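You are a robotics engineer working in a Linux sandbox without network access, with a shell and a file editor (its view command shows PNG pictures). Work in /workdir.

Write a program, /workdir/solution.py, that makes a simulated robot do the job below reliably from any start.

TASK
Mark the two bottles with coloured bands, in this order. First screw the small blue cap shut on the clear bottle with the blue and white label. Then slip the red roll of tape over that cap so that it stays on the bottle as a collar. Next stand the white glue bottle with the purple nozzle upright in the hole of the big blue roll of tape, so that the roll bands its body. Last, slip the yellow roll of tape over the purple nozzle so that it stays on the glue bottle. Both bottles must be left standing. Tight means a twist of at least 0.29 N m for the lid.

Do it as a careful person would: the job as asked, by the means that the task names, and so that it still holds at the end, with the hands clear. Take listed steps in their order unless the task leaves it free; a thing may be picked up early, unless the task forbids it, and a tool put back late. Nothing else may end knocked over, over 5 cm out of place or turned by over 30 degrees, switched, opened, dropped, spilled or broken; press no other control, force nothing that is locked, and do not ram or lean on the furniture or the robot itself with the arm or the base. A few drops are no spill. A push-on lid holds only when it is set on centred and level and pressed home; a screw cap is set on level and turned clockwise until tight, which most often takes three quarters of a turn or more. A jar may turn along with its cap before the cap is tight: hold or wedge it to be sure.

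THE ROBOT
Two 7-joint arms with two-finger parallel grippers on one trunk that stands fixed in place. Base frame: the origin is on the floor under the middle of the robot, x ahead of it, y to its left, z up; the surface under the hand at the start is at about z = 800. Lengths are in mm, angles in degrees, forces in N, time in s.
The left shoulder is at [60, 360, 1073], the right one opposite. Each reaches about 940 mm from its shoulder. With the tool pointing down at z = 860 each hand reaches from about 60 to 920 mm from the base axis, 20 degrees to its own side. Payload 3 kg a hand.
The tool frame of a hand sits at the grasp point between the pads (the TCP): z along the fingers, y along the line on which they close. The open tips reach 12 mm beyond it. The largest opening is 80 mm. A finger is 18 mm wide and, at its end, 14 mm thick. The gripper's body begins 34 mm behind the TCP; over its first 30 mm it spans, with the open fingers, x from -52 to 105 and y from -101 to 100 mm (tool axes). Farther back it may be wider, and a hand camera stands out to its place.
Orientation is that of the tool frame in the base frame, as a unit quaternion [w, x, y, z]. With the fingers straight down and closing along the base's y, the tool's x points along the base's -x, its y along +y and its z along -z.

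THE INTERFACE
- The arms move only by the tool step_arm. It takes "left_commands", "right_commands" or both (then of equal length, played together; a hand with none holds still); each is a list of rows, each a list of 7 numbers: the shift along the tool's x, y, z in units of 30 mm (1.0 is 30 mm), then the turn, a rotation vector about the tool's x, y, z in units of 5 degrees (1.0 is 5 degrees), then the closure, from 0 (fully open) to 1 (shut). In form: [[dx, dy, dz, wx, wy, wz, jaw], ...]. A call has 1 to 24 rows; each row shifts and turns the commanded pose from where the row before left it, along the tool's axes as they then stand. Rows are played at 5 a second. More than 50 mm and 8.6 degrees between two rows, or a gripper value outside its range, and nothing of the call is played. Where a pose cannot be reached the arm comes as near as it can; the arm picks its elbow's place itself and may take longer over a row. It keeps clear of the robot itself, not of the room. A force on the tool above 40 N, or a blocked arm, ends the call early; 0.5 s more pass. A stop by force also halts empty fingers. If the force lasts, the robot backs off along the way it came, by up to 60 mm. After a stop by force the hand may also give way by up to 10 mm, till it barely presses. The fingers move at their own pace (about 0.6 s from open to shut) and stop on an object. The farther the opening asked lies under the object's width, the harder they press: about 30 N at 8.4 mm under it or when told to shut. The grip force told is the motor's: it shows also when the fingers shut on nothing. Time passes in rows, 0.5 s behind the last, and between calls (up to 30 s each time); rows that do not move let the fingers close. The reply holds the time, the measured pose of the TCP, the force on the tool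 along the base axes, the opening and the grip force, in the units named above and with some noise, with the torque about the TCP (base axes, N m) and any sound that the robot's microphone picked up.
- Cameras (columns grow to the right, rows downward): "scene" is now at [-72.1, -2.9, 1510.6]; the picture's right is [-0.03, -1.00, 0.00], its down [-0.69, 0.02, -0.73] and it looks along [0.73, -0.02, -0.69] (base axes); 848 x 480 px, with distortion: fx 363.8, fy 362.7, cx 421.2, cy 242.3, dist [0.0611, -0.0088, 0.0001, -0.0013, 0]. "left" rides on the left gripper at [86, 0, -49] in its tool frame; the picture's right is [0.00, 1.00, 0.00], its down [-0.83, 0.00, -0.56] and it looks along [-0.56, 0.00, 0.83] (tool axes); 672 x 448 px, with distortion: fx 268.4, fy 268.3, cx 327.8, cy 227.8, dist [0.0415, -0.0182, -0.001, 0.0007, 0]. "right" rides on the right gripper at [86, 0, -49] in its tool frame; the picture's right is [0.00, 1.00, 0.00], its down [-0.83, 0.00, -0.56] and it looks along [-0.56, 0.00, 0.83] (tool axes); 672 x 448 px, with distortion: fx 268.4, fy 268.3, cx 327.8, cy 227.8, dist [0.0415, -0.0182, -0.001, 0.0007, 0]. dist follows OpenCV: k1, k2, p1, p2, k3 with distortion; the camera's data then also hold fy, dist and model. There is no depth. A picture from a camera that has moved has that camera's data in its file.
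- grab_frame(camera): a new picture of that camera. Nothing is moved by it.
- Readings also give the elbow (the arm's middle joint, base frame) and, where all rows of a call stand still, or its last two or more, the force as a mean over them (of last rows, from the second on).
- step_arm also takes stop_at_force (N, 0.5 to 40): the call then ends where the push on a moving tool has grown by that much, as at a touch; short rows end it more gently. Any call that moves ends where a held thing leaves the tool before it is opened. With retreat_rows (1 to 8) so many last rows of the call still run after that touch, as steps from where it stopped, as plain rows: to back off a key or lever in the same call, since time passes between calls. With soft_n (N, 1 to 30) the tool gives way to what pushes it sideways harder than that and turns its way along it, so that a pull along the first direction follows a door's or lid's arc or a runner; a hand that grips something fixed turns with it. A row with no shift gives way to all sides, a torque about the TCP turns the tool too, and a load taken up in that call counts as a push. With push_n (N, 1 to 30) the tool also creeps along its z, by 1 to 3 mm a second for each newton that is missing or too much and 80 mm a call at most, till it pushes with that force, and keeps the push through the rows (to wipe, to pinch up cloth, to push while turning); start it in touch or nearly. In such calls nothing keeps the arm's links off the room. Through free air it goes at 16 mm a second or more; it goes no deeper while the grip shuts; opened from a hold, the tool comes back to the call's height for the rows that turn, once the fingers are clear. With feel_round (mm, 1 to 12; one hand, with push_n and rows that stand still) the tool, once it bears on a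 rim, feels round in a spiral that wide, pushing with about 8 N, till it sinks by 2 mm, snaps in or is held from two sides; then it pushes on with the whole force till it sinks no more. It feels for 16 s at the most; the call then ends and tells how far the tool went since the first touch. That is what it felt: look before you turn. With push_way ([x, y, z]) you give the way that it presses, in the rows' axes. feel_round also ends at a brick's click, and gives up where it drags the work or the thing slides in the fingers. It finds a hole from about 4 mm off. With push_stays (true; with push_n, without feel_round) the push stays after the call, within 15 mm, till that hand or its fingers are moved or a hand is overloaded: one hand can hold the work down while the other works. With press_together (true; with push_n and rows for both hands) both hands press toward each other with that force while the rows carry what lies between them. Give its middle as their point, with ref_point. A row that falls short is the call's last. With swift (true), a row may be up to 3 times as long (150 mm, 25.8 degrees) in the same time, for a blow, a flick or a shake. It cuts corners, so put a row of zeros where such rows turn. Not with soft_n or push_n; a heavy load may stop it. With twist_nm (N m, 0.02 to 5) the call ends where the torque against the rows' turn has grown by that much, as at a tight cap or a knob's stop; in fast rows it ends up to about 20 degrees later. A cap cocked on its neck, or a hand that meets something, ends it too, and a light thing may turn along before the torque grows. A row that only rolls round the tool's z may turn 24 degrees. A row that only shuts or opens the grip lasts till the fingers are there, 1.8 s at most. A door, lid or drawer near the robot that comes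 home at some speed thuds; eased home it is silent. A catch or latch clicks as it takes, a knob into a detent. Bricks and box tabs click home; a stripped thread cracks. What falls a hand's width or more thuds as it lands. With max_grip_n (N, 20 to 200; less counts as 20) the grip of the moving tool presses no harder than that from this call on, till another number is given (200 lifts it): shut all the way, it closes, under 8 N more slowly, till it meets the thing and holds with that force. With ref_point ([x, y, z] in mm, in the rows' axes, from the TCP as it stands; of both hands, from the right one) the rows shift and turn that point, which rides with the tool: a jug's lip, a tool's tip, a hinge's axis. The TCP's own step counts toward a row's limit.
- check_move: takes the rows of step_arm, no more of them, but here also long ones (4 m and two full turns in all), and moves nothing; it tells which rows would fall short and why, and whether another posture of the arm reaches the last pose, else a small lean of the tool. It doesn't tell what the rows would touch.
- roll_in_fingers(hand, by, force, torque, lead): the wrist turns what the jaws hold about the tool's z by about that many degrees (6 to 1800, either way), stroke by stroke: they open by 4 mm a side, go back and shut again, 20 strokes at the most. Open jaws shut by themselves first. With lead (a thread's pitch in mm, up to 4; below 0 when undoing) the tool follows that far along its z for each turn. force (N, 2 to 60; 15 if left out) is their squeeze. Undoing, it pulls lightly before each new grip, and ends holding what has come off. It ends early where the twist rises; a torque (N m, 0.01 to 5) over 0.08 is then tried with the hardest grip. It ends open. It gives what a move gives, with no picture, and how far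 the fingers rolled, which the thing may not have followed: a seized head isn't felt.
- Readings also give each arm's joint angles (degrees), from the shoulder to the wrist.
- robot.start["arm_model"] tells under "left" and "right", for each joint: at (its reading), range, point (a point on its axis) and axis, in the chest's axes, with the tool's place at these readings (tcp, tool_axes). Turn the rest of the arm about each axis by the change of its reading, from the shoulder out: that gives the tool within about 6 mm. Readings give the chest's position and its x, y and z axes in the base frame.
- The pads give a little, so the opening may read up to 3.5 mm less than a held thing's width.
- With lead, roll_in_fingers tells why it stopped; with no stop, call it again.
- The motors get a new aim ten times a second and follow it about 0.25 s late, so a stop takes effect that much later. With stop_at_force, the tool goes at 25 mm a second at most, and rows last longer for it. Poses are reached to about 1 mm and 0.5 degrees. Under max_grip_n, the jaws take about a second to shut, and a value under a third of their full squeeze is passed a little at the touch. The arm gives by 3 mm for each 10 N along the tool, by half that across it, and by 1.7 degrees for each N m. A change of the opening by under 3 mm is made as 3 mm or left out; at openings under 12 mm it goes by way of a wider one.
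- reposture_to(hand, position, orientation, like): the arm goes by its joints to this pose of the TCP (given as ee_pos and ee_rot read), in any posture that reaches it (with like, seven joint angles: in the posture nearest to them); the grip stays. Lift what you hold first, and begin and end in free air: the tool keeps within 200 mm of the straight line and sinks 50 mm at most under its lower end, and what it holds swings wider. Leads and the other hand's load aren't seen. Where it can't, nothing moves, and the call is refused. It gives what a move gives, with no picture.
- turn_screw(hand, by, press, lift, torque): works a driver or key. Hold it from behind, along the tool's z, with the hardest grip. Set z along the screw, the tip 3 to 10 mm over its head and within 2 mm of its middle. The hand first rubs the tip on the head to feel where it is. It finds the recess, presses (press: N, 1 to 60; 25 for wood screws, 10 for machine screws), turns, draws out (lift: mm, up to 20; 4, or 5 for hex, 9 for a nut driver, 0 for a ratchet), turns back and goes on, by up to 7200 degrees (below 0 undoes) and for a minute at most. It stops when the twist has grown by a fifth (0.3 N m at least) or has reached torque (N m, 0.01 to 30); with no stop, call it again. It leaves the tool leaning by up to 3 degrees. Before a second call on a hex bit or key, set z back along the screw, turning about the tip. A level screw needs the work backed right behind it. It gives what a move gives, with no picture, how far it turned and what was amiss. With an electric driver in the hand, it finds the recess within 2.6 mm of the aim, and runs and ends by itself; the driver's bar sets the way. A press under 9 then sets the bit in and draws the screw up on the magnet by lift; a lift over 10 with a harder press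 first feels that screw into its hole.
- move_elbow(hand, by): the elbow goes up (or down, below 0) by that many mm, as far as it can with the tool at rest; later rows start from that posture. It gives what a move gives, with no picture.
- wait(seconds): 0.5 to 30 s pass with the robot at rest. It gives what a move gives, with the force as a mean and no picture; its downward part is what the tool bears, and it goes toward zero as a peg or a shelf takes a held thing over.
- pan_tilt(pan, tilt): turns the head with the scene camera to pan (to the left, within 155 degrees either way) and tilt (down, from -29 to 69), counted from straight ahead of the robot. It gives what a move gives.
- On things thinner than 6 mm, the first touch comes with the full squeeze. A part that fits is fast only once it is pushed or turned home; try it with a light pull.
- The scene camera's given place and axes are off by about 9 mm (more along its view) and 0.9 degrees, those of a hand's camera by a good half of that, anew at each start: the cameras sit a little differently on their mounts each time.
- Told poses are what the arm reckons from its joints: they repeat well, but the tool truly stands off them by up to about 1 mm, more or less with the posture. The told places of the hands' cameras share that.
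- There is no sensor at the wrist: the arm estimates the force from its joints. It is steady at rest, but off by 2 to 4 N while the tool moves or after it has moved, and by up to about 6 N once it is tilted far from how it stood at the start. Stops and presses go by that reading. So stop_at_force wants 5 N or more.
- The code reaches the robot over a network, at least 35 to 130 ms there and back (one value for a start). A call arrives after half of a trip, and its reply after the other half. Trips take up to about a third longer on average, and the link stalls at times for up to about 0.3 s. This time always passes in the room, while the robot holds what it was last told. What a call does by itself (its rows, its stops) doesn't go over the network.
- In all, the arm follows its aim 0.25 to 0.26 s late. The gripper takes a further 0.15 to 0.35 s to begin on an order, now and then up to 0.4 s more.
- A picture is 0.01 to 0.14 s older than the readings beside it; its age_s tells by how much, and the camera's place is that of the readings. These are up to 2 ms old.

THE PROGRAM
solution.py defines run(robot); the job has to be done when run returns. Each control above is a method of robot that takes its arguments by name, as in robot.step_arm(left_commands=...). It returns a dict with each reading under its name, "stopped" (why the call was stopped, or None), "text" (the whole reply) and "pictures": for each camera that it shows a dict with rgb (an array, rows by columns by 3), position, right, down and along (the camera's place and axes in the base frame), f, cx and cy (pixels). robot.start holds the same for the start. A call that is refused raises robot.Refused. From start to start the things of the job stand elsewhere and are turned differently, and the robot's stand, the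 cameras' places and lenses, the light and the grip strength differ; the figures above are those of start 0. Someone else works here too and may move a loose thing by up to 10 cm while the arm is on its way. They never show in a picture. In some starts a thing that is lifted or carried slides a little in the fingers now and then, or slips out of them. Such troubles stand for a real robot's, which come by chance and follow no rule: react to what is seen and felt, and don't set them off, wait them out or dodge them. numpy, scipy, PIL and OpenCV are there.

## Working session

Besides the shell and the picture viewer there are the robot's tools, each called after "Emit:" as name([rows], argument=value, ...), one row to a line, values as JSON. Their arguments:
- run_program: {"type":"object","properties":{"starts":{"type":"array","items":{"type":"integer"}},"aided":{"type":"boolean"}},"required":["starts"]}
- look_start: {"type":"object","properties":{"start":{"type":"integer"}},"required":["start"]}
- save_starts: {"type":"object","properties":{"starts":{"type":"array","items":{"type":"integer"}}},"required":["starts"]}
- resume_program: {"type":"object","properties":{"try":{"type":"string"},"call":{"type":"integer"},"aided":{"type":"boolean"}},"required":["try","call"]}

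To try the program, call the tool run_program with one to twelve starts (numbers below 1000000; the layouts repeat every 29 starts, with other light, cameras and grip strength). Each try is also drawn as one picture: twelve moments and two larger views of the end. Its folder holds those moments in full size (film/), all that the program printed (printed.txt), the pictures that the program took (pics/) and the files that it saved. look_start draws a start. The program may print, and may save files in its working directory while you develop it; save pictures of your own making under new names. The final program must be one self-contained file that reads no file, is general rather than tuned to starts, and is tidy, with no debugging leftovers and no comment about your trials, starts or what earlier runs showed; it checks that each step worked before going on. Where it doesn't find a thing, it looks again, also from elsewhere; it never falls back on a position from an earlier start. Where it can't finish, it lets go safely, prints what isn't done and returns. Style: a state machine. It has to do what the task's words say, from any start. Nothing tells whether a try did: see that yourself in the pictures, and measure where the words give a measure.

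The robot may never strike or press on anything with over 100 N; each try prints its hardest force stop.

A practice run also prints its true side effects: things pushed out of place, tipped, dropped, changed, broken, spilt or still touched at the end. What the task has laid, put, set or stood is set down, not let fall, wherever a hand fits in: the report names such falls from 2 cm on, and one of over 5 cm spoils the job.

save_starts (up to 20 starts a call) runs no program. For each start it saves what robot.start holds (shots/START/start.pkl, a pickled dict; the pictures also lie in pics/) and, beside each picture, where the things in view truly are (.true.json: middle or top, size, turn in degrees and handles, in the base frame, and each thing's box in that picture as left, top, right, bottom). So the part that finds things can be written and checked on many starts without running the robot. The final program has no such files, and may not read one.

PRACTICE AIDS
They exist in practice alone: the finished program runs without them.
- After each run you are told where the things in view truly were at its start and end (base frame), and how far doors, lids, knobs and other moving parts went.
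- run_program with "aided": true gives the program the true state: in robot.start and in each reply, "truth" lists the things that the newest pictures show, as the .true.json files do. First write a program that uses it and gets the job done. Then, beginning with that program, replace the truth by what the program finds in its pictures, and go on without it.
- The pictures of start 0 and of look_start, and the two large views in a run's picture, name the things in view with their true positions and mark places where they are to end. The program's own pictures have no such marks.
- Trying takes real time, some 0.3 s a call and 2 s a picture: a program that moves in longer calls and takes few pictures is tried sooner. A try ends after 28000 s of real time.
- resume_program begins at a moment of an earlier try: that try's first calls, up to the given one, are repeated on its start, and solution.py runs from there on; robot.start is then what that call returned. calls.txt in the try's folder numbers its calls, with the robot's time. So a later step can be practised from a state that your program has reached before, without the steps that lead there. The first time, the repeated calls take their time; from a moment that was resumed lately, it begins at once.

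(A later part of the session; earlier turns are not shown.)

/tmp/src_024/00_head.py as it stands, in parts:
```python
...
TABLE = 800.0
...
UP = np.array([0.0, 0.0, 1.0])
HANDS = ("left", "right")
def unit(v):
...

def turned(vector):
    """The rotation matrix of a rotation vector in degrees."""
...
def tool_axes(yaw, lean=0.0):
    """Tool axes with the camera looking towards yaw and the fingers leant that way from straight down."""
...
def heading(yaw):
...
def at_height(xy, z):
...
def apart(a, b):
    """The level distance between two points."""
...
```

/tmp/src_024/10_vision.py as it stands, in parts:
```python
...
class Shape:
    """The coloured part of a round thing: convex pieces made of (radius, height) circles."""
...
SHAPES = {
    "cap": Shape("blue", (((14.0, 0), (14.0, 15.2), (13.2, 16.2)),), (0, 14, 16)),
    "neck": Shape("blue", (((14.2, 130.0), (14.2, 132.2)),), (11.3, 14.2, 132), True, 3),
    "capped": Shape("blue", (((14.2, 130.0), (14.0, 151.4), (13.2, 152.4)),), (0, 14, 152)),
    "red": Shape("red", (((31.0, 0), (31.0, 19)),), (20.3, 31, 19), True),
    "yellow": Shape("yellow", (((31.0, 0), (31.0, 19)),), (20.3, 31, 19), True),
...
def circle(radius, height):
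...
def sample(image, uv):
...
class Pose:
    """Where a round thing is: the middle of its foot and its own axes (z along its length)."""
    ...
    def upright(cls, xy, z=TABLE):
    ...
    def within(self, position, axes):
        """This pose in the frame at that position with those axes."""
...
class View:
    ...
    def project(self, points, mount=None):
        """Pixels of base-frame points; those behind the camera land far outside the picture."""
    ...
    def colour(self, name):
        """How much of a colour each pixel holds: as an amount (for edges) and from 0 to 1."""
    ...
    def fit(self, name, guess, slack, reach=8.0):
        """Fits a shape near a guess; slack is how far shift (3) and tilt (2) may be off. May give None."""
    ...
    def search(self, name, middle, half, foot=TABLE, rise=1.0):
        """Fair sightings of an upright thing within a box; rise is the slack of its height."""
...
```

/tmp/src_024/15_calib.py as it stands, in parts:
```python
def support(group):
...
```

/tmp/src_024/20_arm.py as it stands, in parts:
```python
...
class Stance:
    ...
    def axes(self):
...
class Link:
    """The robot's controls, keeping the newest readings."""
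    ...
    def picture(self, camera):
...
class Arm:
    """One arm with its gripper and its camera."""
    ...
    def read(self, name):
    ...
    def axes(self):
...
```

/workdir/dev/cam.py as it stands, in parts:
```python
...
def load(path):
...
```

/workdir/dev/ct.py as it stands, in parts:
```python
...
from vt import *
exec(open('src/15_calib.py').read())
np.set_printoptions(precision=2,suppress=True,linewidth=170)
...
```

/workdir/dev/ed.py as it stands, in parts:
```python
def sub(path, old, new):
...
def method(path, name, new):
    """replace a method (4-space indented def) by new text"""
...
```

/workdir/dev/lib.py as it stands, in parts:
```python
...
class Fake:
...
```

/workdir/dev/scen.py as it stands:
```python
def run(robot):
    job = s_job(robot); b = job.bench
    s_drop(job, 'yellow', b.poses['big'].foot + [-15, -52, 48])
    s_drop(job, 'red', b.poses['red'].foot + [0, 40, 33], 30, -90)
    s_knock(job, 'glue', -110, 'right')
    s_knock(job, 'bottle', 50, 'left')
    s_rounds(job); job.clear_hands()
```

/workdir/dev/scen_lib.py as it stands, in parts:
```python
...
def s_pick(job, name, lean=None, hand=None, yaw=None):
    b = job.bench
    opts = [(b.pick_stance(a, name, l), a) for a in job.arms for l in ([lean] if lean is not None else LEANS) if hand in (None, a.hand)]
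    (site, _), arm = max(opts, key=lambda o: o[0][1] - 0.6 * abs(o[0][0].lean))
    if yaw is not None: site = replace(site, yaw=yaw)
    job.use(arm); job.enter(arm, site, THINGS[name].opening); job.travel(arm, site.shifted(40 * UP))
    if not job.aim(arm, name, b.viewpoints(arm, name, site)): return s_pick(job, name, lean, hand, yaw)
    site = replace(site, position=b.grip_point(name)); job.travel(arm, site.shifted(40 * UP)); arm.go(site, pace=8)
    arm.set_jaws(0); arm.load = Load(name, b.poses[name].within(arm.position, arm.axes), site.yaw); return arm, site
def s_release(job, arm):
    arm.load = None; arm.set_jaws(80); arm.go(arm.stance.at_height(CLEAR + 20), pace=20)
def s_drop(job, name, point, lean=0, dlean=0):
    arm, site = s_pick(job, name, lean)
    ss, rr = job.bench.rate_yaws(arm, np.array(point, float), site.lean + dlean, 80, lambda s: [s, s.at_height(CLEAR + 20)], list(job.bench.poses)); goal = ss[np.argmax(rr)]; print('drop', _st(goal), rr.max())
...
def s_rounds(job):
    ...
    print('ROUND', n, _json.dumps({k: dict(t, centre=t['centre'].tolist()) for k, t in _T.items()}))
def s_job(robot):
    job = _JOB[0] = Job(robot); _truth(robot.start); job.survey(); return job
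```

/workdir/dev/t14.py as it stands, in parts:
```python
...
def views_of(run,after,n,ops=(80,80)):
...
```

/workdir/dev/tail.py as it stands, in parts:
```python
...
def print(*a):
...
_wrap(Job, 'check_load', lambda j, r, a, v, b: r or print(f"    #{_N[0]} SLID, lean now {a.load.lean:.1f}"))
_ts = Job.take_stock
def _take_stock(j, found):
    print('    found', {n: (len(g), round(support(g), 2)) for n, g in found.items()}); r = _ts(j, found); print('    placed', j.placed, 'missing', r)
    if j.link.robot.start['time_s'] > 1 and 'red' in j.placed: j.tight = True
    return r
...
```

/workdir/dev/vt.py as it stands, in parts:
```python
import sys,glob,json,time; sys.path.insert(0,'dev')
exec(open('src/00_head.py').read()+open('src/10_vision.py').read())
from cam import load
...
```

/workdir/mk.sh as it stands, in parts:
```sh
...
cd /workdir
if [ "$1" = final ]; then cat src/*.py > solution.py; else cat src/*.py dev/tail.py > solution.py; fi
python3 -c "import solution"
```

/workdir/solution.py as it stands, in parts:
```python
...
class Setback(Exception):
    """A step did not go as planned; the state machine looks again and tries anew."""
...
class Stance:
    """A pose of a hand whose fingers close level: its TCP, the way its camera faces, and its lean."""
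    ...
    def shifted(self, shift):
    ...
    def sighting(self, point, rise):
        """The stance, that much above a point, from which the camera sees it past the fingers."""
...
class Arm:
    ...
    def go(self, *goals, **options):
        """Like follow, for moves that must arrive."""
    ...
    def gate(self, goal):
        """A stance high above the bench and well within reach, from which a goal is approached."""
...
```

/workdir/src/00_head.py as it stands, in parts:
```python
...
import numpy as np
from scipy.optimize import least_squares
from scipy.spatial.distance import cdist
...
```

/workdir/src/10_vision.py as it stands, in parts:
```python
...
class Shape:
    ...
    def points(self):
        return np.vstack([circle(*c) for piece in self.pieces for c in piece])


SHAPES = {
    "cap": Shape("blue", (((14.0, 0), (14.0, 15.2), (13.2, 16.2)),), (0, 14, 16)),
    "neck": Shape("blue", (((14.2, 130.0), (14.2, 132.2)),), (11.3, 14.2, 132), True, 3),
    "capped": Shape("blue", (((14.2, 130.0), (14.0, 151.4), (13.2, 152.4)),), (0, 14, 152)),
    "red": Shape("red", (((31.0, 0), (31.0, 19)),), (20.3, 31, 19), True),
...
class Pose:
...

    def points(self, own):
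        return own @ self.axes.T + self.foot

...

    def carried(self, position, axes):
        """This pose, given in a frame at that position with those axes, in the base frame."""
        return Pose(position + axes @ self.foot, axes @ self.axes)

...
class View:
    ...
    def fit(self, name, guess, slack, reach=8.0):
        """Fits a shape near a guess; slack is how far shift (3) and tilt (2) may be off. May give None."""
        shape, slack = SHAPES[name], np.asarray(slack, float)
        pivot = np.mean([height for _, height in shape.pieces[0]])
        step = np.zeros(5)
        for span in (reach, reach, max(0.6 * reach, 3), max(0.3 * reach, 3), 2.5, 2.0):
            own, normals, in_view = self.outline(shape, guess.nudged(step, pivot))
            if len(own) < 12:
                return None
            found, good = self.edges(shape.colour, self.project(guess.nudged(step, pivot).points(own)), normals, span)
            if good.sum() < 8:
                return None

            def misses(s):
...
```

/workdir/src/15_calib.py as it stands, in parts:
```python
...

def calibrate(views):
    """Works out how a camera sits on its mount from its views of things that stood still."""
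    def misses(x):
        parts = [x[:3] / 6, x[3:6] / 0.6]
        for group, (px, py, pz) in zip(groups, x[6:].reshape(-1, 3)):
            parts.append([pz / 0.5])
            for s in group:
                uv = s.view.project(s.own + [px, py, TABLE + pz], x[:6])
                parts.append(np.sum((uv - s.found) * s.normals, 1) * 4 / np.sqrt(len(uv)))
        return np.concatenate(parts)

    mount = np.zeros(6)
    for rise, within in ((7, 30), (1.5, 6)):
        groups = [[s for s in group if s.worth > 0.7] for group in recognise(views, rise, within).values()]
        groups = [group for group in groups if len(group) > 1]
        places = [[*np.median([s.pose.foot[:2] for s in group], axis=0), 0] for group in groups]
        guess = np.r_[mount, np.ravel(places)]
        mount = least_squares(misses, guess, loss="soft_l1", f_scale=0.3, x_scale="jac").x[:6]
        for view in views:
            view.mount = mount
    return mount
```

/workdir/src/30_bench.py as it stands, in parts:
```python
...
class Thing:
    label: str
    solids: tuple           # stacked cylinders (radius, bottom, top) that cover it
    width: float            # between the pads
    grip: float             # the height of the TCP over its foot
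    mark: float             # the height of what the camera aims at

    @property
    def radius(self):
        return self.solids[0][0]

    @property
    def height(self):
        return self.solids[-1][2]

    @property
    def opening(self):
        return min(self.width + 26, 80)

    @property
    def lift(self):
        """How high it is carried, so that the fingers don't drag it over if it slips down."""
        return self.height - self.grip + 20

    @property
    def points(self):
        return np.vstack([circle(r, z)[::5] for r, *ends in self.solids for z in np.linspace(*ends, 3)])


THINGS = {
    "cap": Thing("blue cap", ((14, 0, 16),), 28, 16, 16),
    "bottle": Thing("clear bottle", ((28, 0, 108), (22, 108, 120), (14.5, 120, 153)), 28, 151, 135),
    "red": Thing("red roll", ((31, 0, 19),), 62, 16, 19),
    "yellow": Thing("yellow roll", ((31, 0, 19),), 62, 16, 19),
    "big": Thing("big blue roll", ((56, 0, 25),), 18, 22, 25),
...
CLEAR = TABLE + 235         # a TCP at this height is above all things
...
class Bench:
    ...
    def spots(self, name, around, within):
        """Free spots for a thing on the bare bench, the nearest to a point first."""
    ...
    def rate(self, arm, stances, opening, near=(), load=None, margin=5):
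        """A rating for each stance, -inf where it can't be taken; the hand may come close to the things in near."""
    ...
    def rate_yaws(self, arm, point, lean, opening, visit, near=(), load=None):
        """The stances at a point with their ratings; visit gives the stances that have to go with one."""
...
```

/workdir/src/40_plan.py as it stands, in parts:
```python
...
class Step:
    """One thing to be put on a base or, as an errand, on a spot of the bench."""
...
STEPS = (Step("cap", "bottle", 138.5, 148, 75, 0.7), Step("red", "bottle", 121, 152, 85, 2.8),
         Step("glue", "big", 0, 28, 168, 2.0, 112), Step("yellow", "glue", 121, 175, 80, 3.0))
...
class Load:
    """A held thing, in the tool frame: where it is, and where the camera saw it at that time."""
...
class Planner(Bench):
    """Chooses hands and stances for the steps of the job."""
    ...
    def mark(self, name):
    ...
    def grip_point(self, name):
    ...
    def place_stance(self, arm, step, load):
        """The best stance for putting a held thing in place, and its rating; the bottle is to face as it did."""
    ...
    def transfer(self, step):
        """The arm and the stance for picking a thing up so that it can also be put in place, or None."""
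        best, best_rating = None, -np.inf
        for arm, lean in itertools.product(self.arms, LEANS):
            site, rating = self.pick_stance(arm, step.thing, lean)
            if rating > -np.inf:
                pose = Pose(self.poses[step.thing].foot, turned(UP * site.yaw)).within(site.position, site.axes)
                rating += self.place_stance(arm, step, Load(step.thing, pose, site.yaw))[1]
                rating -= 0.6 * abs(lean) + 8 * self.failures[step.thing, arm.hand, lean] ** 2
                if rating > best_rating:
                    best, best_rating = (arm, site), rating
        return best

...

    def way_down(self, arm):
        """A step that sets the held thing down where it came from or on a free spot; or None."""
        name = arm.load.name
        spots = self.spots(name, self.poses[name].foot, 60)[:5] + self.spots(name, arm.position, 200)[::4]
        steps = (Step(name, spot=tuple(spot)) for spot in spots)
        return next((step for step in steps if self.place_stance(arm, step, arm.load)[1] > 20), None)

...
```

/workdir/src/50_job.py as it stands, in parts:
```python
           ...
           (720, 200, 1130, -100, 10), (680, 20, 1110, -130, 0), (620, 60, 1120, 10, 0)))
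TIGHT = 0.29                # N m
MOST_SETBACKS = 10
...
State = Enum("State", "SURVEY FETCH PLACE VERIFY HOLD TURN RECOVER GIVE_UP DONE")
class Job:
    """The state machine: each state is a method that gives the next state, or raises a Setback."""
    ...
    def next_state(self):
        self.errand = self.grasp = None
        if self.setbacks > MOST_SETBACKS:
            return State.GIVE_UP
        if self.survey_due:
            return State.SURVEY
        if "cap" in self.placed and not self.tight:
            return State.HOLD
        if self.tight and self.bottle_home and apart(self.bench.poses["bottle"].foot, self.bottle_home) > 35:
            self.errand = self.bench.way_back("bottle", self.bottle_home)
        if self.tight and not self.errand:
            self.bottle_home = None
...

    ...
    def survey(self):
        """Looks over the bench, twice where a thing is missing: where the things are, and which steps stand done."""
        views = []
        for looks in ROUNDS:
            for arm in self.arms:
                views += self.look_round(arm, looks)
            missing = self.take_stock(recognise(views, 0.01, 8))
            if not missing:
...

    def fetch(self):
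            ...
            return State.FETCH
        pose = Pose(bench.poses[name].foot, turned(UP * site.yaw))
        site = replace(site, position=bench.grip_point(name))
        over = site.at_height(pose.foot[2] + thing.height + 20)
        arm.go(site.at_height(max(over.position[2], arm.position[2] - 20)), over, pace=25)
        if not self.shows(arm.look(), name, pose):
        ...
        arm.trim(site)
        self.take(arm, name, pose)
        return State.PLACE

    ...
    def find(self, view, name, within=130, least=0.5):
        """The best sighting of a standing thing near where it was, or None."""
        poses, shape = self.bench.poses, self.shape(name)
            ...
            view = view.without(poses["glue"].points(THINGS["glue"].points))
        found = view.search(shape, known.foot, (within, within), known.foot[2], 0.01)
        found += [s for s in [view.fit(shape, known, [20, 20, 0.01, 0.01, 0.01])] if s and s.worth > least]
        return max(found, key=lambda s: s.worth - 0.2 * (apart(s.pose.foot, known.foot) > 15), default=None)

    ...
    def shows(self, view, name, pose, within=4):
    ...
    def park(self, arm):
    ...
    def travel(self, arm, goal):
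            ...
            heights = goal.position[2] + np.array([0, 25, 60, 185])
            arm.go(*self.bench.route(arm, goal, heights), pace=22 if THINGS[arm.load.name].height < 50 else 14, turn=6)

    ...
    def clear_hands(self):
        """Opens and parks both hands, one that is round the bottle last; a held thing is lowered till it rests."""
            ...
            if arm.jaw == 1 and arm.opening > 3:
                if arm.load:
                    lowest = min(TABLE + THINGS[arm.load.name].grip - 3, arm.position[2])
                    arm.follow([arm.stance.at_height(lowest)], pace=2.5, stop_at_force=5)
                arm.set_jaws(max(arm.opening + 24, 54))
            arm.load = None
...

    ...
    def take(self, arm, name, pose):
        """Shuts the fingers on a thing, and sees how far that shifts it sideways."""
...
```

```bash
cd /workdir && python3 - <<'E'
import glob,re,collections
S=collections.defaultdict(list)
for f in glob.glob('runs/0[12]*_start*/log.txt'):
    if int(f[5:8])<18: continue
    L=open(f).read().splitlines()
    for i,l in enumerate(L):
        if l.strip().startswith('found'):
            d=eval(l.strip()[6:]); pl=L[i+1]
            if 'missing None' not in pl: continue
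            for n,(k,s) in d.items():
                if n=='cap' and "'cap'" in pl: continue
                if n=='capped' and 'collared' in d: continue
                S[n].append((s,f[5:16]))
for n,v in S.items(): v.sort(); print(n,len(v),[(s,r) for s,r in v if not '024_start32' in r or n!='capped'][:4])
E
cat > dev/loc.py <<'E'
from scipy.ndimage import gaussian_filter
SLANTS = [turned(tilt * heading(yaw)) for tilt, count in ((0, 1), (30, 6), (60, 10), (90, 12))
          for yaw in np.arange(count) * 360 / count]


def blobs(views, shape, near):
    """The spots in space, within 300 mm of a point, where most pictures show a shape's colour."""
    ticks = np.arange(-300, 301, 6.0)
    cells = np.stack(np.meshgrid(near[0] + ticks, near[1] + ticks, TABLE + np.arange(3, 180, 6), indexing="ij"), -1)
    shown, coloured = 2.0, 0.0
    for view in views:
        uv = view.project(cells.reshape(len(ticks), -1, 3))
        shown += view.shows(uv)
        coloured += view.shows(uv) * sample(view.colour(shape.colour)[1], uv)
    score = gaussian_filter(((coloured / shown) ** 3).reshape(cells.shape[:3]), shape.face[1] / 10, mode="constant")
    for _ in range(14):
        spot = cells[np.unravel_index(np.argmax(score), score.shape)]
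        score[np.linalg.norm(cells - spot, axis=3) < 45] = 0
        yield spot


def settle(views, name, pose, slacks):
    """Fits a shape to one picture after another, with less slack in each round; gives the last round's sightings."""
    for shift, tilt in slacks:
        group = []
        for view in views:
            seen = view.fit(name, pose, [shift] * 3 + [tilt] * 2)
            if seen and seen.worth > 0.3:
                pose = seen.pose
                group.append(seen)
    return group


def locate(views, name, near):
    shape, trials = SHAPES[name], []
    for spot in blobs(views, shape, near):
        close = sorted((view for view in views if view.shows(view.project(spot[None]), 30)[0]),
                       key=lambda view: np.linalg.norm(view.picture["position"] - spot))
        trials += [(settle(close[:3], name, Pose(spot - shape.middle * axes[:, 2], axes), [(5, 12)]), close) for axes in SLANTS]
    trials.sort(key=lambda trial: -support(trial[0]))
    groups = [settle(close, name, group[-1].pose, [(2, 4), (0.5, 1), (0.1, 0.1)]) for group, close in trials[:8] if group]
    return groups
Shape.middle = property(lambda s: np.mean([height for _, height in s.pieces[0]]))
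E
cat > dev/t15.py <<'E'
exec(open('dev/t14.py').read().split("if __name__")[0])
def one(a):
    run,after,n,ops,name,near=a
    V=views_of(run,after,n,ops); t=time.time(); out=sorted(locate(V,name,near),key=lambda g:-support(g)); s=f'{run} {name} {time.time()-t:.0f}s'
    seen=[]
    for g in out:
        if g and all(np.linalg.norm(g[-1].pose.foot-f)>20 for f in seen):
            p=g[-1].pose; seen.append(p.foot); s+=f"\n    {support(g):.2f} {np.round(sorted(100*x.worth for x in g)[::-1][:5])} {p.points(UP*SHAPES[name].middle)} {p.axes[:,2]*100}"
            if len(seen)>1: break
    return s
if __name__=='__main__':
    import multiprocessing as mp; cv2.setNumThreads(1)
    A=[('028_start39',193,14,(0,80),'capped',(707,78)),('028_start39',193,14,(0,80),'glue',(721,-248)),('028_start39',193,14,(0,80),'red',(721,248)),('024_start32',164,14,(80,80),'capped',(701,65))]
    # finished benches: the rolls are on the bottles; look for them far away
    for r in ('024_start39','024_start41','024_start44'):
        a=[int(m) for m in re.findall(r'#(\d+) t=\d+ SURVEY',open(f'runs/{r}/log.txt').read())][-1]
        A+=[(r,a,14,(80,80),n,c) for n,c in (('red',(900,520)),('red',(900,-400)),('yellow',(950,480)),('capped',(900,520)),('capped',(900,-300)),('glue',(900,-640)))]
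    with mp.Pool(2) as P:
        for o in P.map(one,A): print(o)
E
nproc; python3 dev/t15.py
```

```text
cap 24 [(2.49, '019_start43'), (2.71, '024_start41'), (2.86, '024_start46'), (2.97, '019_start34')]
neck 24 [(3.47, '019_start47'), (3.58, '019_start30'), (4.32, '024_start34'), (4.41, '019_start43')]
red 50 [(3.14, '024_start45'), (3.93, '024_start41'), (4.29, '024_start34'), (4.36, '019_start34')]
yellow 58 [(2.94, '026_start39'), (2.95, '027_start39'), (2.97, '028_start39'), (3.34, '024_start46')]
glue 82 [(1.05, '019_start31'), (1.14, '023_start31'), (1.22, '024_start40'), (1.43, '019_start33')]
big 82 [(2.36, '019_start36'), (2.39, '024_start29'), (2.91, '024_start39'), (3.02, '024_start45')]
capped 26 [(2.68, '024_start34'), (2.72, '022_start15'), (3.02, '025_start32'), (3.25, '024_start42')]
collared 32 [(2.09, '019_start18'), (2.24, '024_start42'), (2.48, '019_start47'), (2.79, '019_start14')]
banded 24 [(1.47, '019_start31'), (1.53, '019_start30'), (1.71, '019_start38'), (1.83, '024_start29')]
2
028_start39 capped 11s
    3.18 [98. 97. 81. 68. 68.] [792.8 221.1 827.5] [61.2 79.  -4.4]
    1.07 [98. 47. 44. 41. 33.] [788.7 216.2 831.7] [-49.8 -62.   60.7]
028_start39 glue 10s
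    2.14 [100. 100.  52.  44.  42.] [ 587.7 -322.6  820.8] [-83.7 -54.7   0.3]
    1.27 [100.  71.  31.  30.] [ 588.1 -323.   825.7] [-82.1 -52.6 -22.4]
028_start39 red 9s
    5.64 [100. 100. 100. 100. 100.] [679.  334.5 830.7] [-25.6 -96.7  -0.6]
024_start32 capped 9s
    3.15 [100.  93.  89.  77.  68.] [701.3  65.4 937.7] [25.9 28.2 92.4]
    0.69 [88. 53. 35. 31.] [699.6  64.  935.9] [-53.8  22.6  81.2]
024_start39 red 5s
    0.02 [38.] [637.8 607.3 811.3] [94.5  8.1 31.6]
024_start39 red 11s
024_start39 yellow 8s
    0.23 [69.] [1008.7  748.4  812. ] [-10.8  56.2  82. ]
    0.20 [54. 54. 42.] [1070.5  505.2  812. ] [ 65.4 -15.1  74.1]
024_start39 capped 10s
    1.20 [76. 73. 68. 63. 54.] [869.8 511.2 812.4] [ 75.5 -24.2  60.9]
    1.18 [76. 68. 67. 63. 62.] [866.6 509.3 809.8] [ -7.8 -99.6  -3.5]
024_start39 capped 8s
    0.17 [64.] [647.6  -5.9 823.2] [ -9.   92.  -38.1]
    0.07 [47. 37.] [615.6 -32.  816. ] [ 53.7 -73.   42.3]
024_start39 glue 11s
    0.37 [78.] [ 777.4 -565.5  851.2] [ 25.6 -78.6  56.2]
    0.36 [78.] [ 767.9 -522.5  873.8] [ 2.1 46.1 88.7]
024_start41 red 4s
    0.01 [31.] [639.2 652.7 817. ] [92.4 13.1 35.9]
024_start41 red 9s
024_start41 yellow 8s
    0.09 [50. 42.] [1117.   522.8  814.3] [ 8.  61.5 78.4]
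    0.07 [51.] [984.3 746.9 834.2] [ 72.3 -63.8  26.3]
024_start41 capped 6s
    0.60 [78. 68. 38.] [871.4 561.2 813.3] [ 82.4 -23.8  51.4]
    0.49 [70. 62. 56.] [871.4 563.8 814.2] [86.   7.2 50.6]
024_start41 capped 7s
    0.22 [59. 56.] [ 723.8 -140.7  817.4] [-50.6  48.3  71.5]
    0.16 [56. 50.] [ 723.  -141.7  817.6] [-50.   68.9  52.5]
024_start41 glue 9s
    0.23 [56. 51. 43. 40.] [ 793.1 -585.   818. ] [-14.8  14.7  97.8]
    0.21 [53. 50. 44. 43.] [ 790.4 -583.5  816.2] [-77.4  56.8  27.9]
024_start44 red 6s
    0.02 [37.] [821.3 238.5 867.6] [-70.7  70.6  -3.1]
024_start44 red 7s
024_start44 yellow 6s
    0.17 [54. 42. 40. 40.] [1118.8  543.   820.4] [79.4 11.4 59.8]
    0.05 [47.] [1078.6  770.1  805.9] [76.4 23.3 60.1]
024_start44 capped 5s
    0.86 [74. 70. 62. 58. 46.] [917.1 558.8 812.9] [ 77.6 -34.3  52.9]
    0.85 [79. 77. 50. 42. 38.] [915.6 561.9 811.1] [99.9 -1.3 -3. ]
024_start44 capped 6s
    0.22 [57. 45. 45. 39. 31.] [768.7  -3.2 821.2] [50.8 70.8 49.1]
    0.17 [52. 47. 40. 33. 33.] [766.8  -1.8 820.8] [55.5 50.8 65.9]
024_start44 glue 9s
    0.32 [75.] [ 812.6 -490.9  866.5] [-37.4 -24.8  89.4]
    0.29 [71. 40.] [ 842.3 -580.8  816.6] [  0.  -1. 100.]
```

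```bash
cd /workdir && python3 - <<'E'
import sys; sys.path.insert(0,'dev')
from ed import *
sub('src/00_head.py','from scipy.optimize import','from scipy.ndimage import gaussian_filter\nfrom scipy.optimize import')
sub('src/10_vision.py','''        return np.vstack([circle(*c) for piece in self.pieces for c in piece])

''','''        return np.vstack([circle(*c) for piece in self.pieces for c in piece])

    @property
    def middle(self):
        return np.mean([height for _, height in self.pieces[0]])

''')
sub('src/10_vision.py','''        shape, slack = SHAPES[name], np.asarray(slack, float)
        pivot = np.mean([height for _, height in shape.pieces[0]])
        step = np.zeros(5)
''','''        shape, slack = SHAPES[name], np.asarray(slack, float)
        pivot, step = shape.middle, np.zeros(5)
''')
sub('src/10_vision.py','''    def points(self, own):
''','''    @property
    def standing(self):
        return self.tilt < 5

    def points(self, own):
''')
sub('src/10_vision.py','''    def carried(self, position, axes):
''','''    def squared(self, yaw, pivot):
        """As fingers that close across that direction, at that height of it, leave it: its y along their line."""
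        across = heading(yaw + 90)
        ahead = unit(np.cross(across, self.axes[:, 2]))
        axes = np.c_[ahead, across, np.cross(ahead, across)]
        return Pose(self.points(UP * pivot) - pivot * axes[:, 2], axes)

    def carried(self, position, axes):
''')
sub('src/15_calib.py','''def calibrate(views):''','''def blobs(views, shape, near):
    """The spots in space, within 300 mm of a point, at which most pictures show a shape's colour."""
    ticks = np.arange(-300, 301, 6.0)
    cells = np.stack(np.meshgrid(near[0] + ticks, near[1] + ticks, TABLE + np.arange(3, 180, 6), indexing="ij"), -1)
    shown, coloured = 2.0, 0.0
    for view in views:
        uv = view.project(cells.reshape(len(ticks), -1, 3))
        shown += view.shows(uv)
        coloured += view.shows(uv) * sample(view.colour(shape.colour)[1], uv)
    score = gaussian_filter(((coloured / shown) ** 3).reshape(cells.shape[:3]), shape.face[1] / 10, mode="constant")
    for _ in range(14):
        spot = cells[np.unravel_index(np.argmax(score), score.shape)]
        score[np.linalg.norm(cells - spot, axis=3) < 45] = 0
        yield spot


def settle(views, name, pose, slacks):
    """Fits a shape to one picture after another, with less slack in each round; gives the last round's sightings."""
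    for shift, tilt in slacks:
        group = []
        for view in views:
            seen = view.fit(name, pose, [shift, shift, shift, tilt, tilt])
            if seen and seen.worth > 0.3:
                pose = seen.pose
                group.append(seen)
    return group


def locate(views, name, near):
    """The sightings of a thing that fell near a point, and may lie at any slant or on top of something."""
    def likelihood(group):
        """Where the pictures leave it open, a thing's top points away from where it fell."""
        if not group or group[-1].pose.tilt > 110:
            return 0
        pose = group[-1].pose
        return support(group) * (2 if pose.axes[:, 2] @ (pose.points(UP * shape.middle) - near) > 0 else 1)

    shape, trials = SHAPES[name], []
    slants = [turned(tilt * heading(yaw)) for tilt, count in ((0, 1), (30, 6), (60, 10), (90, 12))
              for yaw in np.arange(count) * 360 / count]
    for spot in blobs(views, shape, near):
        close = sorted((view for view in views if view.shows(view.project(spot[None]), 30)[0]),
                       key=lambda view: np.linalg.norm(view.picture["position"] - spot))
        guesses = (Pose(spot - shape.middle * axes[:, 2], axes) for axes in slants)
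        trials += [(settle(close[:3], name, guess, [(5, 12)]), close) for guess in guesses]
    trials.sort(key=lambda trial: -likelihood(trial[0]))
    groups = (settle(close, name, group[-1].pose, [(2, 4), (0.5, 1), (0.1, 0.1)]) for group, close in trials[:8] if group)
    return max((group for group in groups if sum(s.worth > 0.85 for s in group) > 1), key=likelihood, default=[])


def calibrate(views):''')

# planning
sub('src/30_bench.py','''    @property
    def lift(self):''','''    @property
    def tall(self):
        return self.height > 50

    @property
    def lift(self):''')
sub('src/40_plan.py','''    @property
    def lean(self):
        """The lean of the hand that holds the thing upright."""
        x, _, z = self.pose.axes[:, 2]
        return float(np.degrees(np.arctan2(-x, -z)))
''','''    @property
    def lean(self):
        """The lean of the hand that holds the thing upright."""
        x, _, z = self.pose.axes[:, 2]
        return float(np.degrees(np.arctan2(-x, -z)))

    def righting(self, site):
        """The stances by which a bottle that was taken at a site is turned upright about its foot."""
        foot = self.pose.carried(site.position, site.axes).foot + 3 * UP
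        return [Stance(foot - tool_axes(site.yaw, lean) @ self.pose.foot, site.yaw, lean)
                for lean in np.linspace(site.lean, self.lean, 7)]
''')
method('src/40_plan.py','pick_stance','''    def load_at(self, site, name):
        """The load that a hand has when it shuts on a thing at a site."""
        pose = self.poses[name].squared(site.yaw, THINGS[name].grip)
        return Load(name, pose.within(site.position, site.axes), site.yaw)

    def fallen(self, name):
        return THINGS[name].tall and not self.poses[name].standing

    def pick_stance(self, arm, name, lean):
        """The best stance with that lean for picking a thing up across its length, and its rating."""
        def visit(site):
            look = site.sighting(self.mark(name), 75)
            halfway = replace(site, position=(look.position + site.position) / 2 + 15 * UP)
            righting = self.load_at(site, name).righting(site)[3::3] if self.fallen(name) else []
            return [site, site.shifted(30 * UP), site.at_height(CLEAR), halfway, look, arm.gate(site), *righting]

        sites, ratings = self.rate_yaws(arm, self.grip_point(name), lean, THINGS[name].opening, visit, [name])
        ratings[np.abs([site.axes[:, 1] @ self.poses[name].axes[:, 2] for site in sites]) > 0.14] = -np.inf
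        return sites[np.argmax(ratings)], ratings.max()
''')
sub('src/40_plan.py','''                pose = Pose(self.poses[step.thing].foot, turned(UP * site.yaw)).within(site.position, site.axes)
                rating += self.place_stance(arm, step, Load(step.thing, pose, site.yaw))[1]
''','''                rating += self.place_stance(arm, step, self.load_at(site, step.thing))[1]
''')
sub('src/40_plan.py','''    def way_down(self, arm):''','''    def way_up(self, name):
        """A step that stands a fallen bottle on a free spot nearby; or None."""
        steps = (Step(name, spot=tuple(spot)) for spot in self.spots(name, self.poses[name].foot, 160)[:40:4])
        return next((step for step in steps if self.transfer(step)), None)

    def way_down(self, arm):''')

# job
sub('src/50_job.py','''        if "cap" in self.placed and not self.tight:
''','''        for name in filter(self.bench.fallen, self.bench.poses):
            self.errand = self.bench.way_up(name)
            if self.errand is None:
                raise Setback(f"no hand can stand the {THINGS[name].label} up")
            return State.FETCH
        if "cap" in self.placed and not self.tight:
''')
sub('src/50_job.py','missing = self.take_stock(recognise(views, 0.01, 8))','missing = self.take_stock(self.make_out(views))')
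sub('src/50_job.py','''        pose = Pose(bench.poses[name].foot, turned(UP * site.yaw))
        site = replace(site, position=bench.grip_point(name))
        over = site.at_height(pose.foot[2] + thing.height + 20)
''','''        pose = bench.poses[name]
        site = replace(site, position=bench.grip_point(name))
        over = site.at_height(pose.points(thing.points)[:, 2].max() + 20)
''')
sub('src/50_job.py','''        self.take(arm, name, pose)
''','''        self.take(arm, name, pose.squared(site.yaw, thing.grip))
        if bench.fallen(name):
            arm.go(*arm.load.righting(site), pace=8, turn=4)
''')
method('src/50_job.py','take_stock','''    def make_out(self, views):
        """The poses of the shapes that the pictures show; what no longer stands plainly is looked for at any slant."""
        found = recognise(views, 0.01, 8)
        for name, pose in self.bench.poses.items():
            if name in ("big", "cap") or sum(support(found.get(shape, [])) for shape in GUISES[name]) > 1.8:
                continue
            group = locate(views, self.shape(name), at_height(pose.foot, TABLE))
            if group:
                found = {shape: found[shape] for shape in found if shape not in GUISES[name]}
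                found[self.shape(name)] = group
        return {shape: Pose(np.median([s.pose.foot for s in group], axis=0), group[-1].pose.axes)
                for shape, group in found.items()}

    def take_stock(self, found):
        """Notes the things' places and the steps done from the shapes found, or else gives a thing that is missing."""
        placed = {name for name, shape in (("cap", "capped"), ("cap", "collared"), ("red", "collared"),
                                           ("yellow", "banded")) if shape in found}
        poses = {}
        for name in set(THINGS) - placed:
            poses[name] = next((found[shape] for shape in GUISES[name] if shape in found), None)
            if poses[name] is None:
                return name
        if apart(poses["glue"].foot, poses["big"].foot) < 15 and poses["glue"].standing:
            placed.add("glue")
        for step in STEPS[1::2]:
            if step.thing in placed:
                poses[step.thing] = Pose.upright(poses[step.base].foot, TABLE + step.seat)
        self.bench.poses, self.placed = poses, placed
        self.tight = self.tight and "cap" in placed
        return None
''')
sub('src/50_job.py','TIGHT = 0.29 ','''# The shapes by which each thing can be known.
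GUISES = {"cap": ("cap",), "bottle": ("collared", "capped", "neck"), "red": ("red", "collared"),
          "big": ("big",), "glue": ("banded", "glue"), "yellow": ("yellow", "banded")}
TIGHT = 0.29 ''')
sub('src/50_job.py','for name in set(THINGS) - placed:','for name in (name for name in THINGS if name not in placed):')
sub('src/50_job.py','''        """The best sighting of a standing thing near where it was, or None."""''','''        """The best sighting of a thing near where it was, or None."""''')
sub('src/50_job.py','''        found = view.search(shape, known.foot, (within, within), known.foot[2], 0.01)
        found += [s for s in [view.fit(shape, known, [20, 20, 0.01, 0.01, 0.01])] if s and s.worth > least]
''','''        there = view.fit(shape, known, [20, 20, 0.01, 0.01, 0.01] if known.standing else [2, 2, 2, 1, 1])
        found = [there] if there and there.worth > least else []
        if known.standing:
            found += view.search(shape, known.foot, (within, within), known.foot[2], 0.01)
''')
sub('src/50_job.py',"pace=22 if THINGS[arm.load.name].height < 50 else 14","pace=14 if THINGS[arm.load.name].tall else 22")
sub('src/50_job.py','''            arm.load = None
            self.park(arm)
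''','''            if arm.load:
                self.bench.poses[arm.load.name], arm.load = Pose.upright(arm.position), None
            self.park(arm)
''')
sub('dev/tail.py','''    print('    found', {n: (len(g), round(support(g), 2)) for n, g in found.items()}); r = _ts''','''    r = _ts''')
sub('dev/tail.py','''_ts = Job.take_stock
''','''_rec, _loc = recognise, locate
def recognise(v, rise, w):
    found = _rec(v, rise, w)
    if rise < 1: print('    found', {n: (len(g), round(support(g), 2)) for n, g in found.items()})
    return found
def locate(v, n, near):
    g = _loc(v, n, near); print('    LOCATE', n, g and (round(support(g), 2), g[-1].pose.foot, g[-1].pose.axes[:, 2] * 100)); return g
_ts = Job.take_stock
''')
sub('dev/scen_lib.py','def s_job(robot):','''def s_go(job):
    job.survey_due = True; job.tight = True; job.bottle_home = job.home; job.run()
    print('END', job.setbacks, job.link.readings['time_s'], _N[0], job.placed, job.tight)
def s_job(robot):''')
sub('dev/scen_lib.py','job.survey(); return job','job.survey(); job.home = tuple(job.bench.poses["bottle"].foot); return job')
sub('dev/scen.py','s_rounds(job); job.clear_hands()','s_go(job)')
E
cat src/*.py dev/tail.py dev/scen_lib.py dev/scen.py > solution.py; python3 -c "import solution"
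```

```text
(no output)
```

Emit:
resume_program(try="024_start39", call=117, aided=true)

```text
start 39: the program ran to its end; ended at 1280 s after 467 calls; force stops 0; side effects: insulating tape tipped; glue bottle tipped; alcohol was pushed out of place; picture: runs/029_start39/film.png
truly, at the start (base frame, mm): alcohol bottle middle [707.0, 78.0, 874.0], turned 118.0 degrees; insulating tape middle [675.0, 289.0, 809.0], turned 30.0 degrees; glue bottle middle [721.0, -248.0, 887.0], turned 91.0 degrees; masking tape middle [654.0, -62.0, 812.0], turned 68.0 degrees; insulating tape middle [610.0, -483.0, 809.0], turned -115.0 degrees; lid middle [670.0, 200.0, 808.0], turned -90.0 degrees
truly, at the end (base frame, mm): alcohol bottle middle [681.0, 128.0, 874.0], turned 57.0 degrees; insulating tape middle [667.0, 340.0, 830.0], turned -15.0 degrees; glue bottle middle [615.0, -273.0, 821.0], turned 106.0 degrees; masking tape middle [654.0, -62.0, 812.0], turned 68.0 degrees; insulating tape middle [634.0, -131.0, 825.0], turned -49.0 degrees
truly, parts that move: arming switch slides from 0 (shut) to 10 (open) mm: 0 at the start, 0 to 0 on the way, 0 at the end; beeper switch slides from 0 (shut) to 10 (open) mm: 0 at the start, 0 to 0 on the way, 0 at the end; pitch stick turns from -26 (shut) to 26 (open) degrees: 0 at the start, 0 to 0 on the way, 0 at the end; throttle stick turns from -26 (shut) to 26 (open) degrees: -26 at the start, -26 to -26 on the way, -26 at the end; radio power switch slides from 0 (shut) to 10 (open) mm: 0 at the start, 0 to 0 on the way, 0 at the end; flight camera turns from 0 (shut) to 50 (open) degrees: 17 at the start, 17 to 17 on the way, 17 at the end; tail tricopter motor turns from 0 (shut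) to 360 (open) degrees: -0 at the start, -0 to -0 on the way, -0 at the end; right tricopter motor turns from 0 (shut) to 360 (open) degrees: -0 at the start, -0 to -0 on the way, -0 at the end
VERIFY: the clear bottle is not in its place
SURVEY: no hand can stand the glue bottle up
SURVEY: no hand can stand the glue bottle up
SURVEY: no hand can stand the glue bottle up
SURVEY: no hand can stand the glue bottle up
SURVEY: no hand can stand the glue bottle up
SURVEY: no hand can stand the glue bottle up
SURVEY: no hand can stand the glue bottle up
SURVEY: no hand can stand the glue bottle up
SURVEY: no hand can stand the glue bottle up
SURVEY: no hand can stand the glue bottle up
Not done: putting the red roll in its place, putting the glue bottle in its place, putting the yellow roll in its place
END 11 1279.5 467 {'cap'} True
```

```bash
cd /workdir && sed -n '/TRUE bottle/,$p' runs/029_start39/log.txt | cut -c1-200 | head -48
```

```text
      #75 TRUE bottle [707.  78. 874.] -> [754. 164. 828.] tilt 90
      #75 TRUE cap [707.  78. 943.] -> [795. 220. 828.] tilt 90
      #76 TRUE bottle [754. 164. 828.] -> [742. 173. 828.] tilt 90
      #76 TRUE cap [795. 220. 828.] -> [783. 229. 828.] tilt 90
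#76 t=381 SURVEY
    found {'cap': (2, 0.87), 'yellow': (3, 0.47), 'big': (12, 3.81)}
    LOCATE capped (2.72, array([697.1, 112.2, 836.4]), array([59. , 80.5, -6.1]))
    LOCATE red (3.83, array([663.9, 331.3, 829.5]), array([25.8, 96.6,  2.6]))
    LOCATE yellow (7.18, array([ 634.8, -126.6,  817. ]), array([-13.5, -52.7,  83.9]))
    LOCATE glue (2.58, array([ 698.9, -246.5,  821.1]), array([-95.6, -29.3,   0.6]))
    placed {'cap'} missing None
    plan bottle [697.1 112.2 800. ] ('left', '([786.3 233.7 827.3] yaw -120 lean 0)')
    {'bottle': '[-44.9 -60.8]', 'red': '[-3.1 -8.7]', 'yellow': '[0.8 4.4]', 'big': '[-0.6 -0.3]', 'glue': '[83.9 26.5]'} [array([-0.3, -2.2,  0.2, -0.3, -0.1,  0.6]), array([-0.6,  5.3, -5.9,  0.1,  
#106 t=422 FETCH
    plan bottle [697.1 112.2 800. ] ('left', '([786.3 233.7 827.3] yaw -120 lean 0)')
    #111 find bottle off 0.7 worth 0.98 err [-44.4 -60.4]
    #113 find bottle off 0.7 worth 0.97 err [-44.3 -59.7]
    #119 held bottle seen-guess [ 6.1 -0.8 -1.2] tilt 92.7 grip 0.0 w 54.4
    #121 held bottle seen-guess [ 0.3 -0.2 -0. ] tilt 92.8 grip 26.1 w 27.2
      #122 HELD bottle true-believed [-5.2  6.  -3.6] tilt 30 w 27.0
      #122 TRUE cap [783. 229. 828.] -> [750. 172. 957.] tilt 30
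      #123 HELD bottle true-believed [-4.6  7.6 -2. ] tilt 8 w 27.0
      #123 TRUE cap [750. 172. 957.] -> [709. 103. 981.] tilt 8
#123 t=482 PLACE
      #124 TRUE cap [709. 103. 981.] -> [698. 110. 966.] tilt 8
      #125 TRUE cap [698. 110. 966.] -> [697. 111. 945.] tilt 8
      #125 stop at [698.2, 111.9, 952.6] 
      #126 stop at [698.5, 111.9, 952.6] 
    #126 LOWER bottle pushes 2 ends 1.3 force [2.  1.  1.7]
      #127 TRUE bottle [693. 120. 876.] -> [684. 123. 875.] tilt 4
      #127 TRUE cap [697. 111. 945.] -> [687. 119. 945.] tilt 4
      #128 TRUE bottle [684. 123. 875.] -> [681. 128. 874.] tilt 0
      #128 TRUE cap [687. 119. 945.] -> [681. 128. 943.] tilt 0
#128 t=491 VERIFY
VERIFY: the clear bottle is not in its place
#134 t=498 RECOVER
#137 t=505 SURVEY
    found {'cap': (5, 0.9), 'capped': (7, 4.88), 'yellow': (2, 0.37), 'big': (11, 3.62)}
    LOCATE red (3.39, array([664.1, 331.4, 829.3]), array([25.6, 96.6,  3.4]))
    LOCATE yellow (6.84, array([ 634.7, -126.5,  816.3]), array([-13.1, -52.3,  84.2]))
    LOCATE glue (2.52, array([ 699.2, -247.2,  821.7]), array([-95.9, -28.4,  -0.2]))
    placed {'cap'} missing None
    plan glue [ 699.2 -247.2  800. ] None
    plan glue [ 719.2 -247.2  800. ] None
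    plan glue [ 719.2 -227.2  800. ] None
    plan glue [ 739.2 -247.2  800. ] None
    plan glue [ 719.2 -287.2  800. ] None
    plan glue [ 659.2 -287.2  800. ] None
```

```bash
cd /workdir && cat dev/t2.py | head -24; cat > dev/t16.py <<'E'
import os; os.environ['OMP_NUM_THREADS']='1'; os.environ['OPENBLAS_NUM_THREADS']='1'
exec(open('dev/lib.py').read())
link=Link(Fake(0)); arms=[Arm(link,h) for h in HANDS]
def ok(b,arm,s,name): return b.rate(arm,[s],56,[name])[0]>-np.inf
for foot in ((700,-247),(800,-100)):
  print(foot)
  for way in range(-180,180,30):
    b=Planner(arms); b.poses={'glue':Pose(np.array([*foot,821.]),turned(90*heading(way+90)))}
    assert np.allclose(b.poses['glue'].axes[:,2],heading(way),atol=1e-6)
    out=''
    for arm in arms:
        for yaw in arm.yaws:
            if (yaw-way)%180: continue
            for lean in (-60,-45,-30,-15,0,15,30):
                s=Stance(b.grip_point('glue'),yaw,lean); ld=b.load_at(s,'glue')
                if abs(ld.lean)>91 or not ok(b,arm,s,'glue'): continue
                r=ld.righting(s); look=s.sighting(b.mark('glue'),75)
                out+=f" {arm.hand[0]}{yaw:.0f}/{lean}:"+''.join(c if ok(b,arm,x,'glue') else '-' for c,x in (('l',look),('c',s.at_height(CLEAR)),('g',arm.gate(s)),('m',r[3]),('e',r[6])))+('P' if b.place_stance(arm,Step('glue',spot=(*foot,800)),ld)[1]>-np.inf else '-')
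    print(' ',way,out)
E
python3 dev/t16.py
```

```text
from lib import *
def st(s): return f"{s.yaw:.0f}/{s.lean:.0f}"
def job(k):
    j=Job(Fake(k)); b=j.bench; b.poses={n:Pose.upright(xy) for n,xy in layout(k).items()}
    b.edge=min(p[0] for p in layout(k).values())-45; b.free[:int((b.edge-15-400)/5)]=0; b.free=cv2.distanceTransform(np.uint8(b.free>0),cv2.DIST_L2,5)*5
    return j,b
for k in (map(int,sys.argv[1:]) if sys.argv[1:] else range(19)):
    j,b=job(k); out=[]; t0=time.time()
    for step in STEPS:
        p=b.transfer(step)
        if not p:
            e=b.errand(step.thing,lambda t:t.transfer(step))
            if e: out.append(f"relay {np.array(e.spot[:2])}"); b.poses[step.thing]=Pose.upright(e.spot); p=b.transfer(step)
        out.append(f"{step.thing} {p[0].hand[0]} {st(p[1])}" if p else f"{step.thing} XXX")
        b.poses[step.thing]=Pose.upright(b.poses[step.base].foot,800+step.seat)
        if step.thing=='cap':
            del b.poses['cap']; p=b.tightening()
            if not p:
                home=tuple(b.poses['bottle'].foot); e=b.errand('bottle',lambda t:t.tightening() and t.way_back('bottle',home))
                if e: out.append(f"move {np.array(e.spot[:2])-b.poses['bottle'].foot[:2]}"); p=b.supposing(bottle=Pose.upright(e.spot)).tightening()
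            out.append(f"hold {p.holder.hand[0]} {st(p.hold)} turn {st(p.site)} arc {p.arc}" if p else 'tight XXX')
    print(k,' | '.join(out),round(time.time()-t0,1),flush=True)
(700, -247)
  -180  l-180/-45:lcg--P l-180/-30:lcg--P l-180/-15:lcg--P l-180/0:l-g--P l0/0:--g--P l0/15:lcg--P l0/30:lcg--P r180/-30:lcgm-P r180/-15:lcgm-P r180/0:lcgm-P r-0/0:lcgm-P r-0/15:lcgm-P r-0/30:lcgm-P
  -150  r30/0:lcgm-P r30/15:lcgm-P r30/30:lcgm-P
  -120  r60/0:lcgm-P r60/15:lcgm-P r60/30:lcgm-P
  -90  r90/0:lcgmeP r90/15:lcgmeP r90/30:lcgmeP r-90/-45:lcgm-P r-90/-30:lcgm-P r-90/-15:lcg--P r-90/0:lcg--P
  -60  r120/0:lcgmeP r120/15:lcgmeP r120/30:lcgmeP r-60/-30:-cgm-P r-60/-15:lcgm-P r-60/0:lcgm-P
  -30  r150/0:lcgmeP r-30/0:-cgm-P
  0  r180/0:l-gm-P r-0/0:--gm-P
  30  r210/0:l-g--P r30/0:--gm-P
  60  r60/-15:--gmeP r60/0:lcgmeP
  90  l-90/0:--g--P l-90/15:lcg--P l-90/30:lcg--P l90/-45:lcg--P l90/-30:lcg--P r90/-45:-cgmeP r90/-30:lcgmeP r90/-15:lcgmeP r90/0:lcgmeP
  120  l-60/0:lcg--P l-60/15:lcg--P l-60/30:lcg--P r120/-45:lcgmeP r120/-30:lcgmeP r120/-15:lcgmeP r120/0:lcgmeP r-60/0:lcgmeP r-60/15:lcgmeP
  150  l-210/-45:lcgm-P l-210/-30:lcg--P l-210/-15:lcg--P l-210/0:lcg--P l-30/0:lcg--P l-30/15:lcg--P l-30/30:lcg--P r150/-45:lcgmeP r150/-30:lcgm-P r150/-15:lcgm-P r150/0:lcgm-P r-30/0:lcgm-P r-30/15:lcgm-P r-30/30:lcgm-P
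(800, -100)
  -180  l-180/-45:lcgm-P l-180/-30:lcg--P l-180/-15:lcg--P l-180/0:lcg--P l0/0:lcg--P l0/15:lcg--P l0/30:lcg--P r180/-45:lcgm-P r180/-30:lcgm-P r180/-15:lcgm-P r180/0:lcg--P r-0/0:lcg--P r-0/15:lcgm-P r-0/30:lcgm-P
  -150  l-150/-45:lcg--P l-150/-30:lcg--P l30/30:lcg--P r210/-15:lcg--P r210/0:lcg--P r30/0:lcg--P r30/15:lcg--P r30/30:lcgm-P
  -120  r60/0:lcg--P r60/15:lcgm-P r60/30:lcgm-P
  -90  r90/0:lcg--P r90/15:lcgm-P r90/30:lcgm-P r-90/-45:lcgm-P r-90/-30:lcgm-P r-90/-15:lcg--P r-90/0:lcg--P
  -60 
  -30 
  0 
  30 
  60 
  90  l-90/15:l-g--P l-90/30:lcg--P l90/-45:lcg--P l90/-30:lcg--P l90/-15:l-g--P
  120  l-60/0:lcg--P l-60/15:lcg--P l-60/30:lcg--P r120/-45:-cgm-P r120/-30:lcgm-P r120/-15:lcgm-P r120/0:lcgm-P r-60/0:lcgm-P r-60/15:lcgm-P r-60/30:lcgm-P
  150  l-210/-45:-cgm-P l-210/-30:lcg--P l-210/-15:lcg--P l-210/0:lcg--P l-30/0:lcg--P l-30/15:lcg--P l-30/30:lcg--P r150/-45:lcgm-P r150/-30:lcgm-P r150/-15:lcgm-P r150/0:lcg--P r-30/0:lcg--P r-30/15:lcgm-P r-30/30:lcgm-P
```

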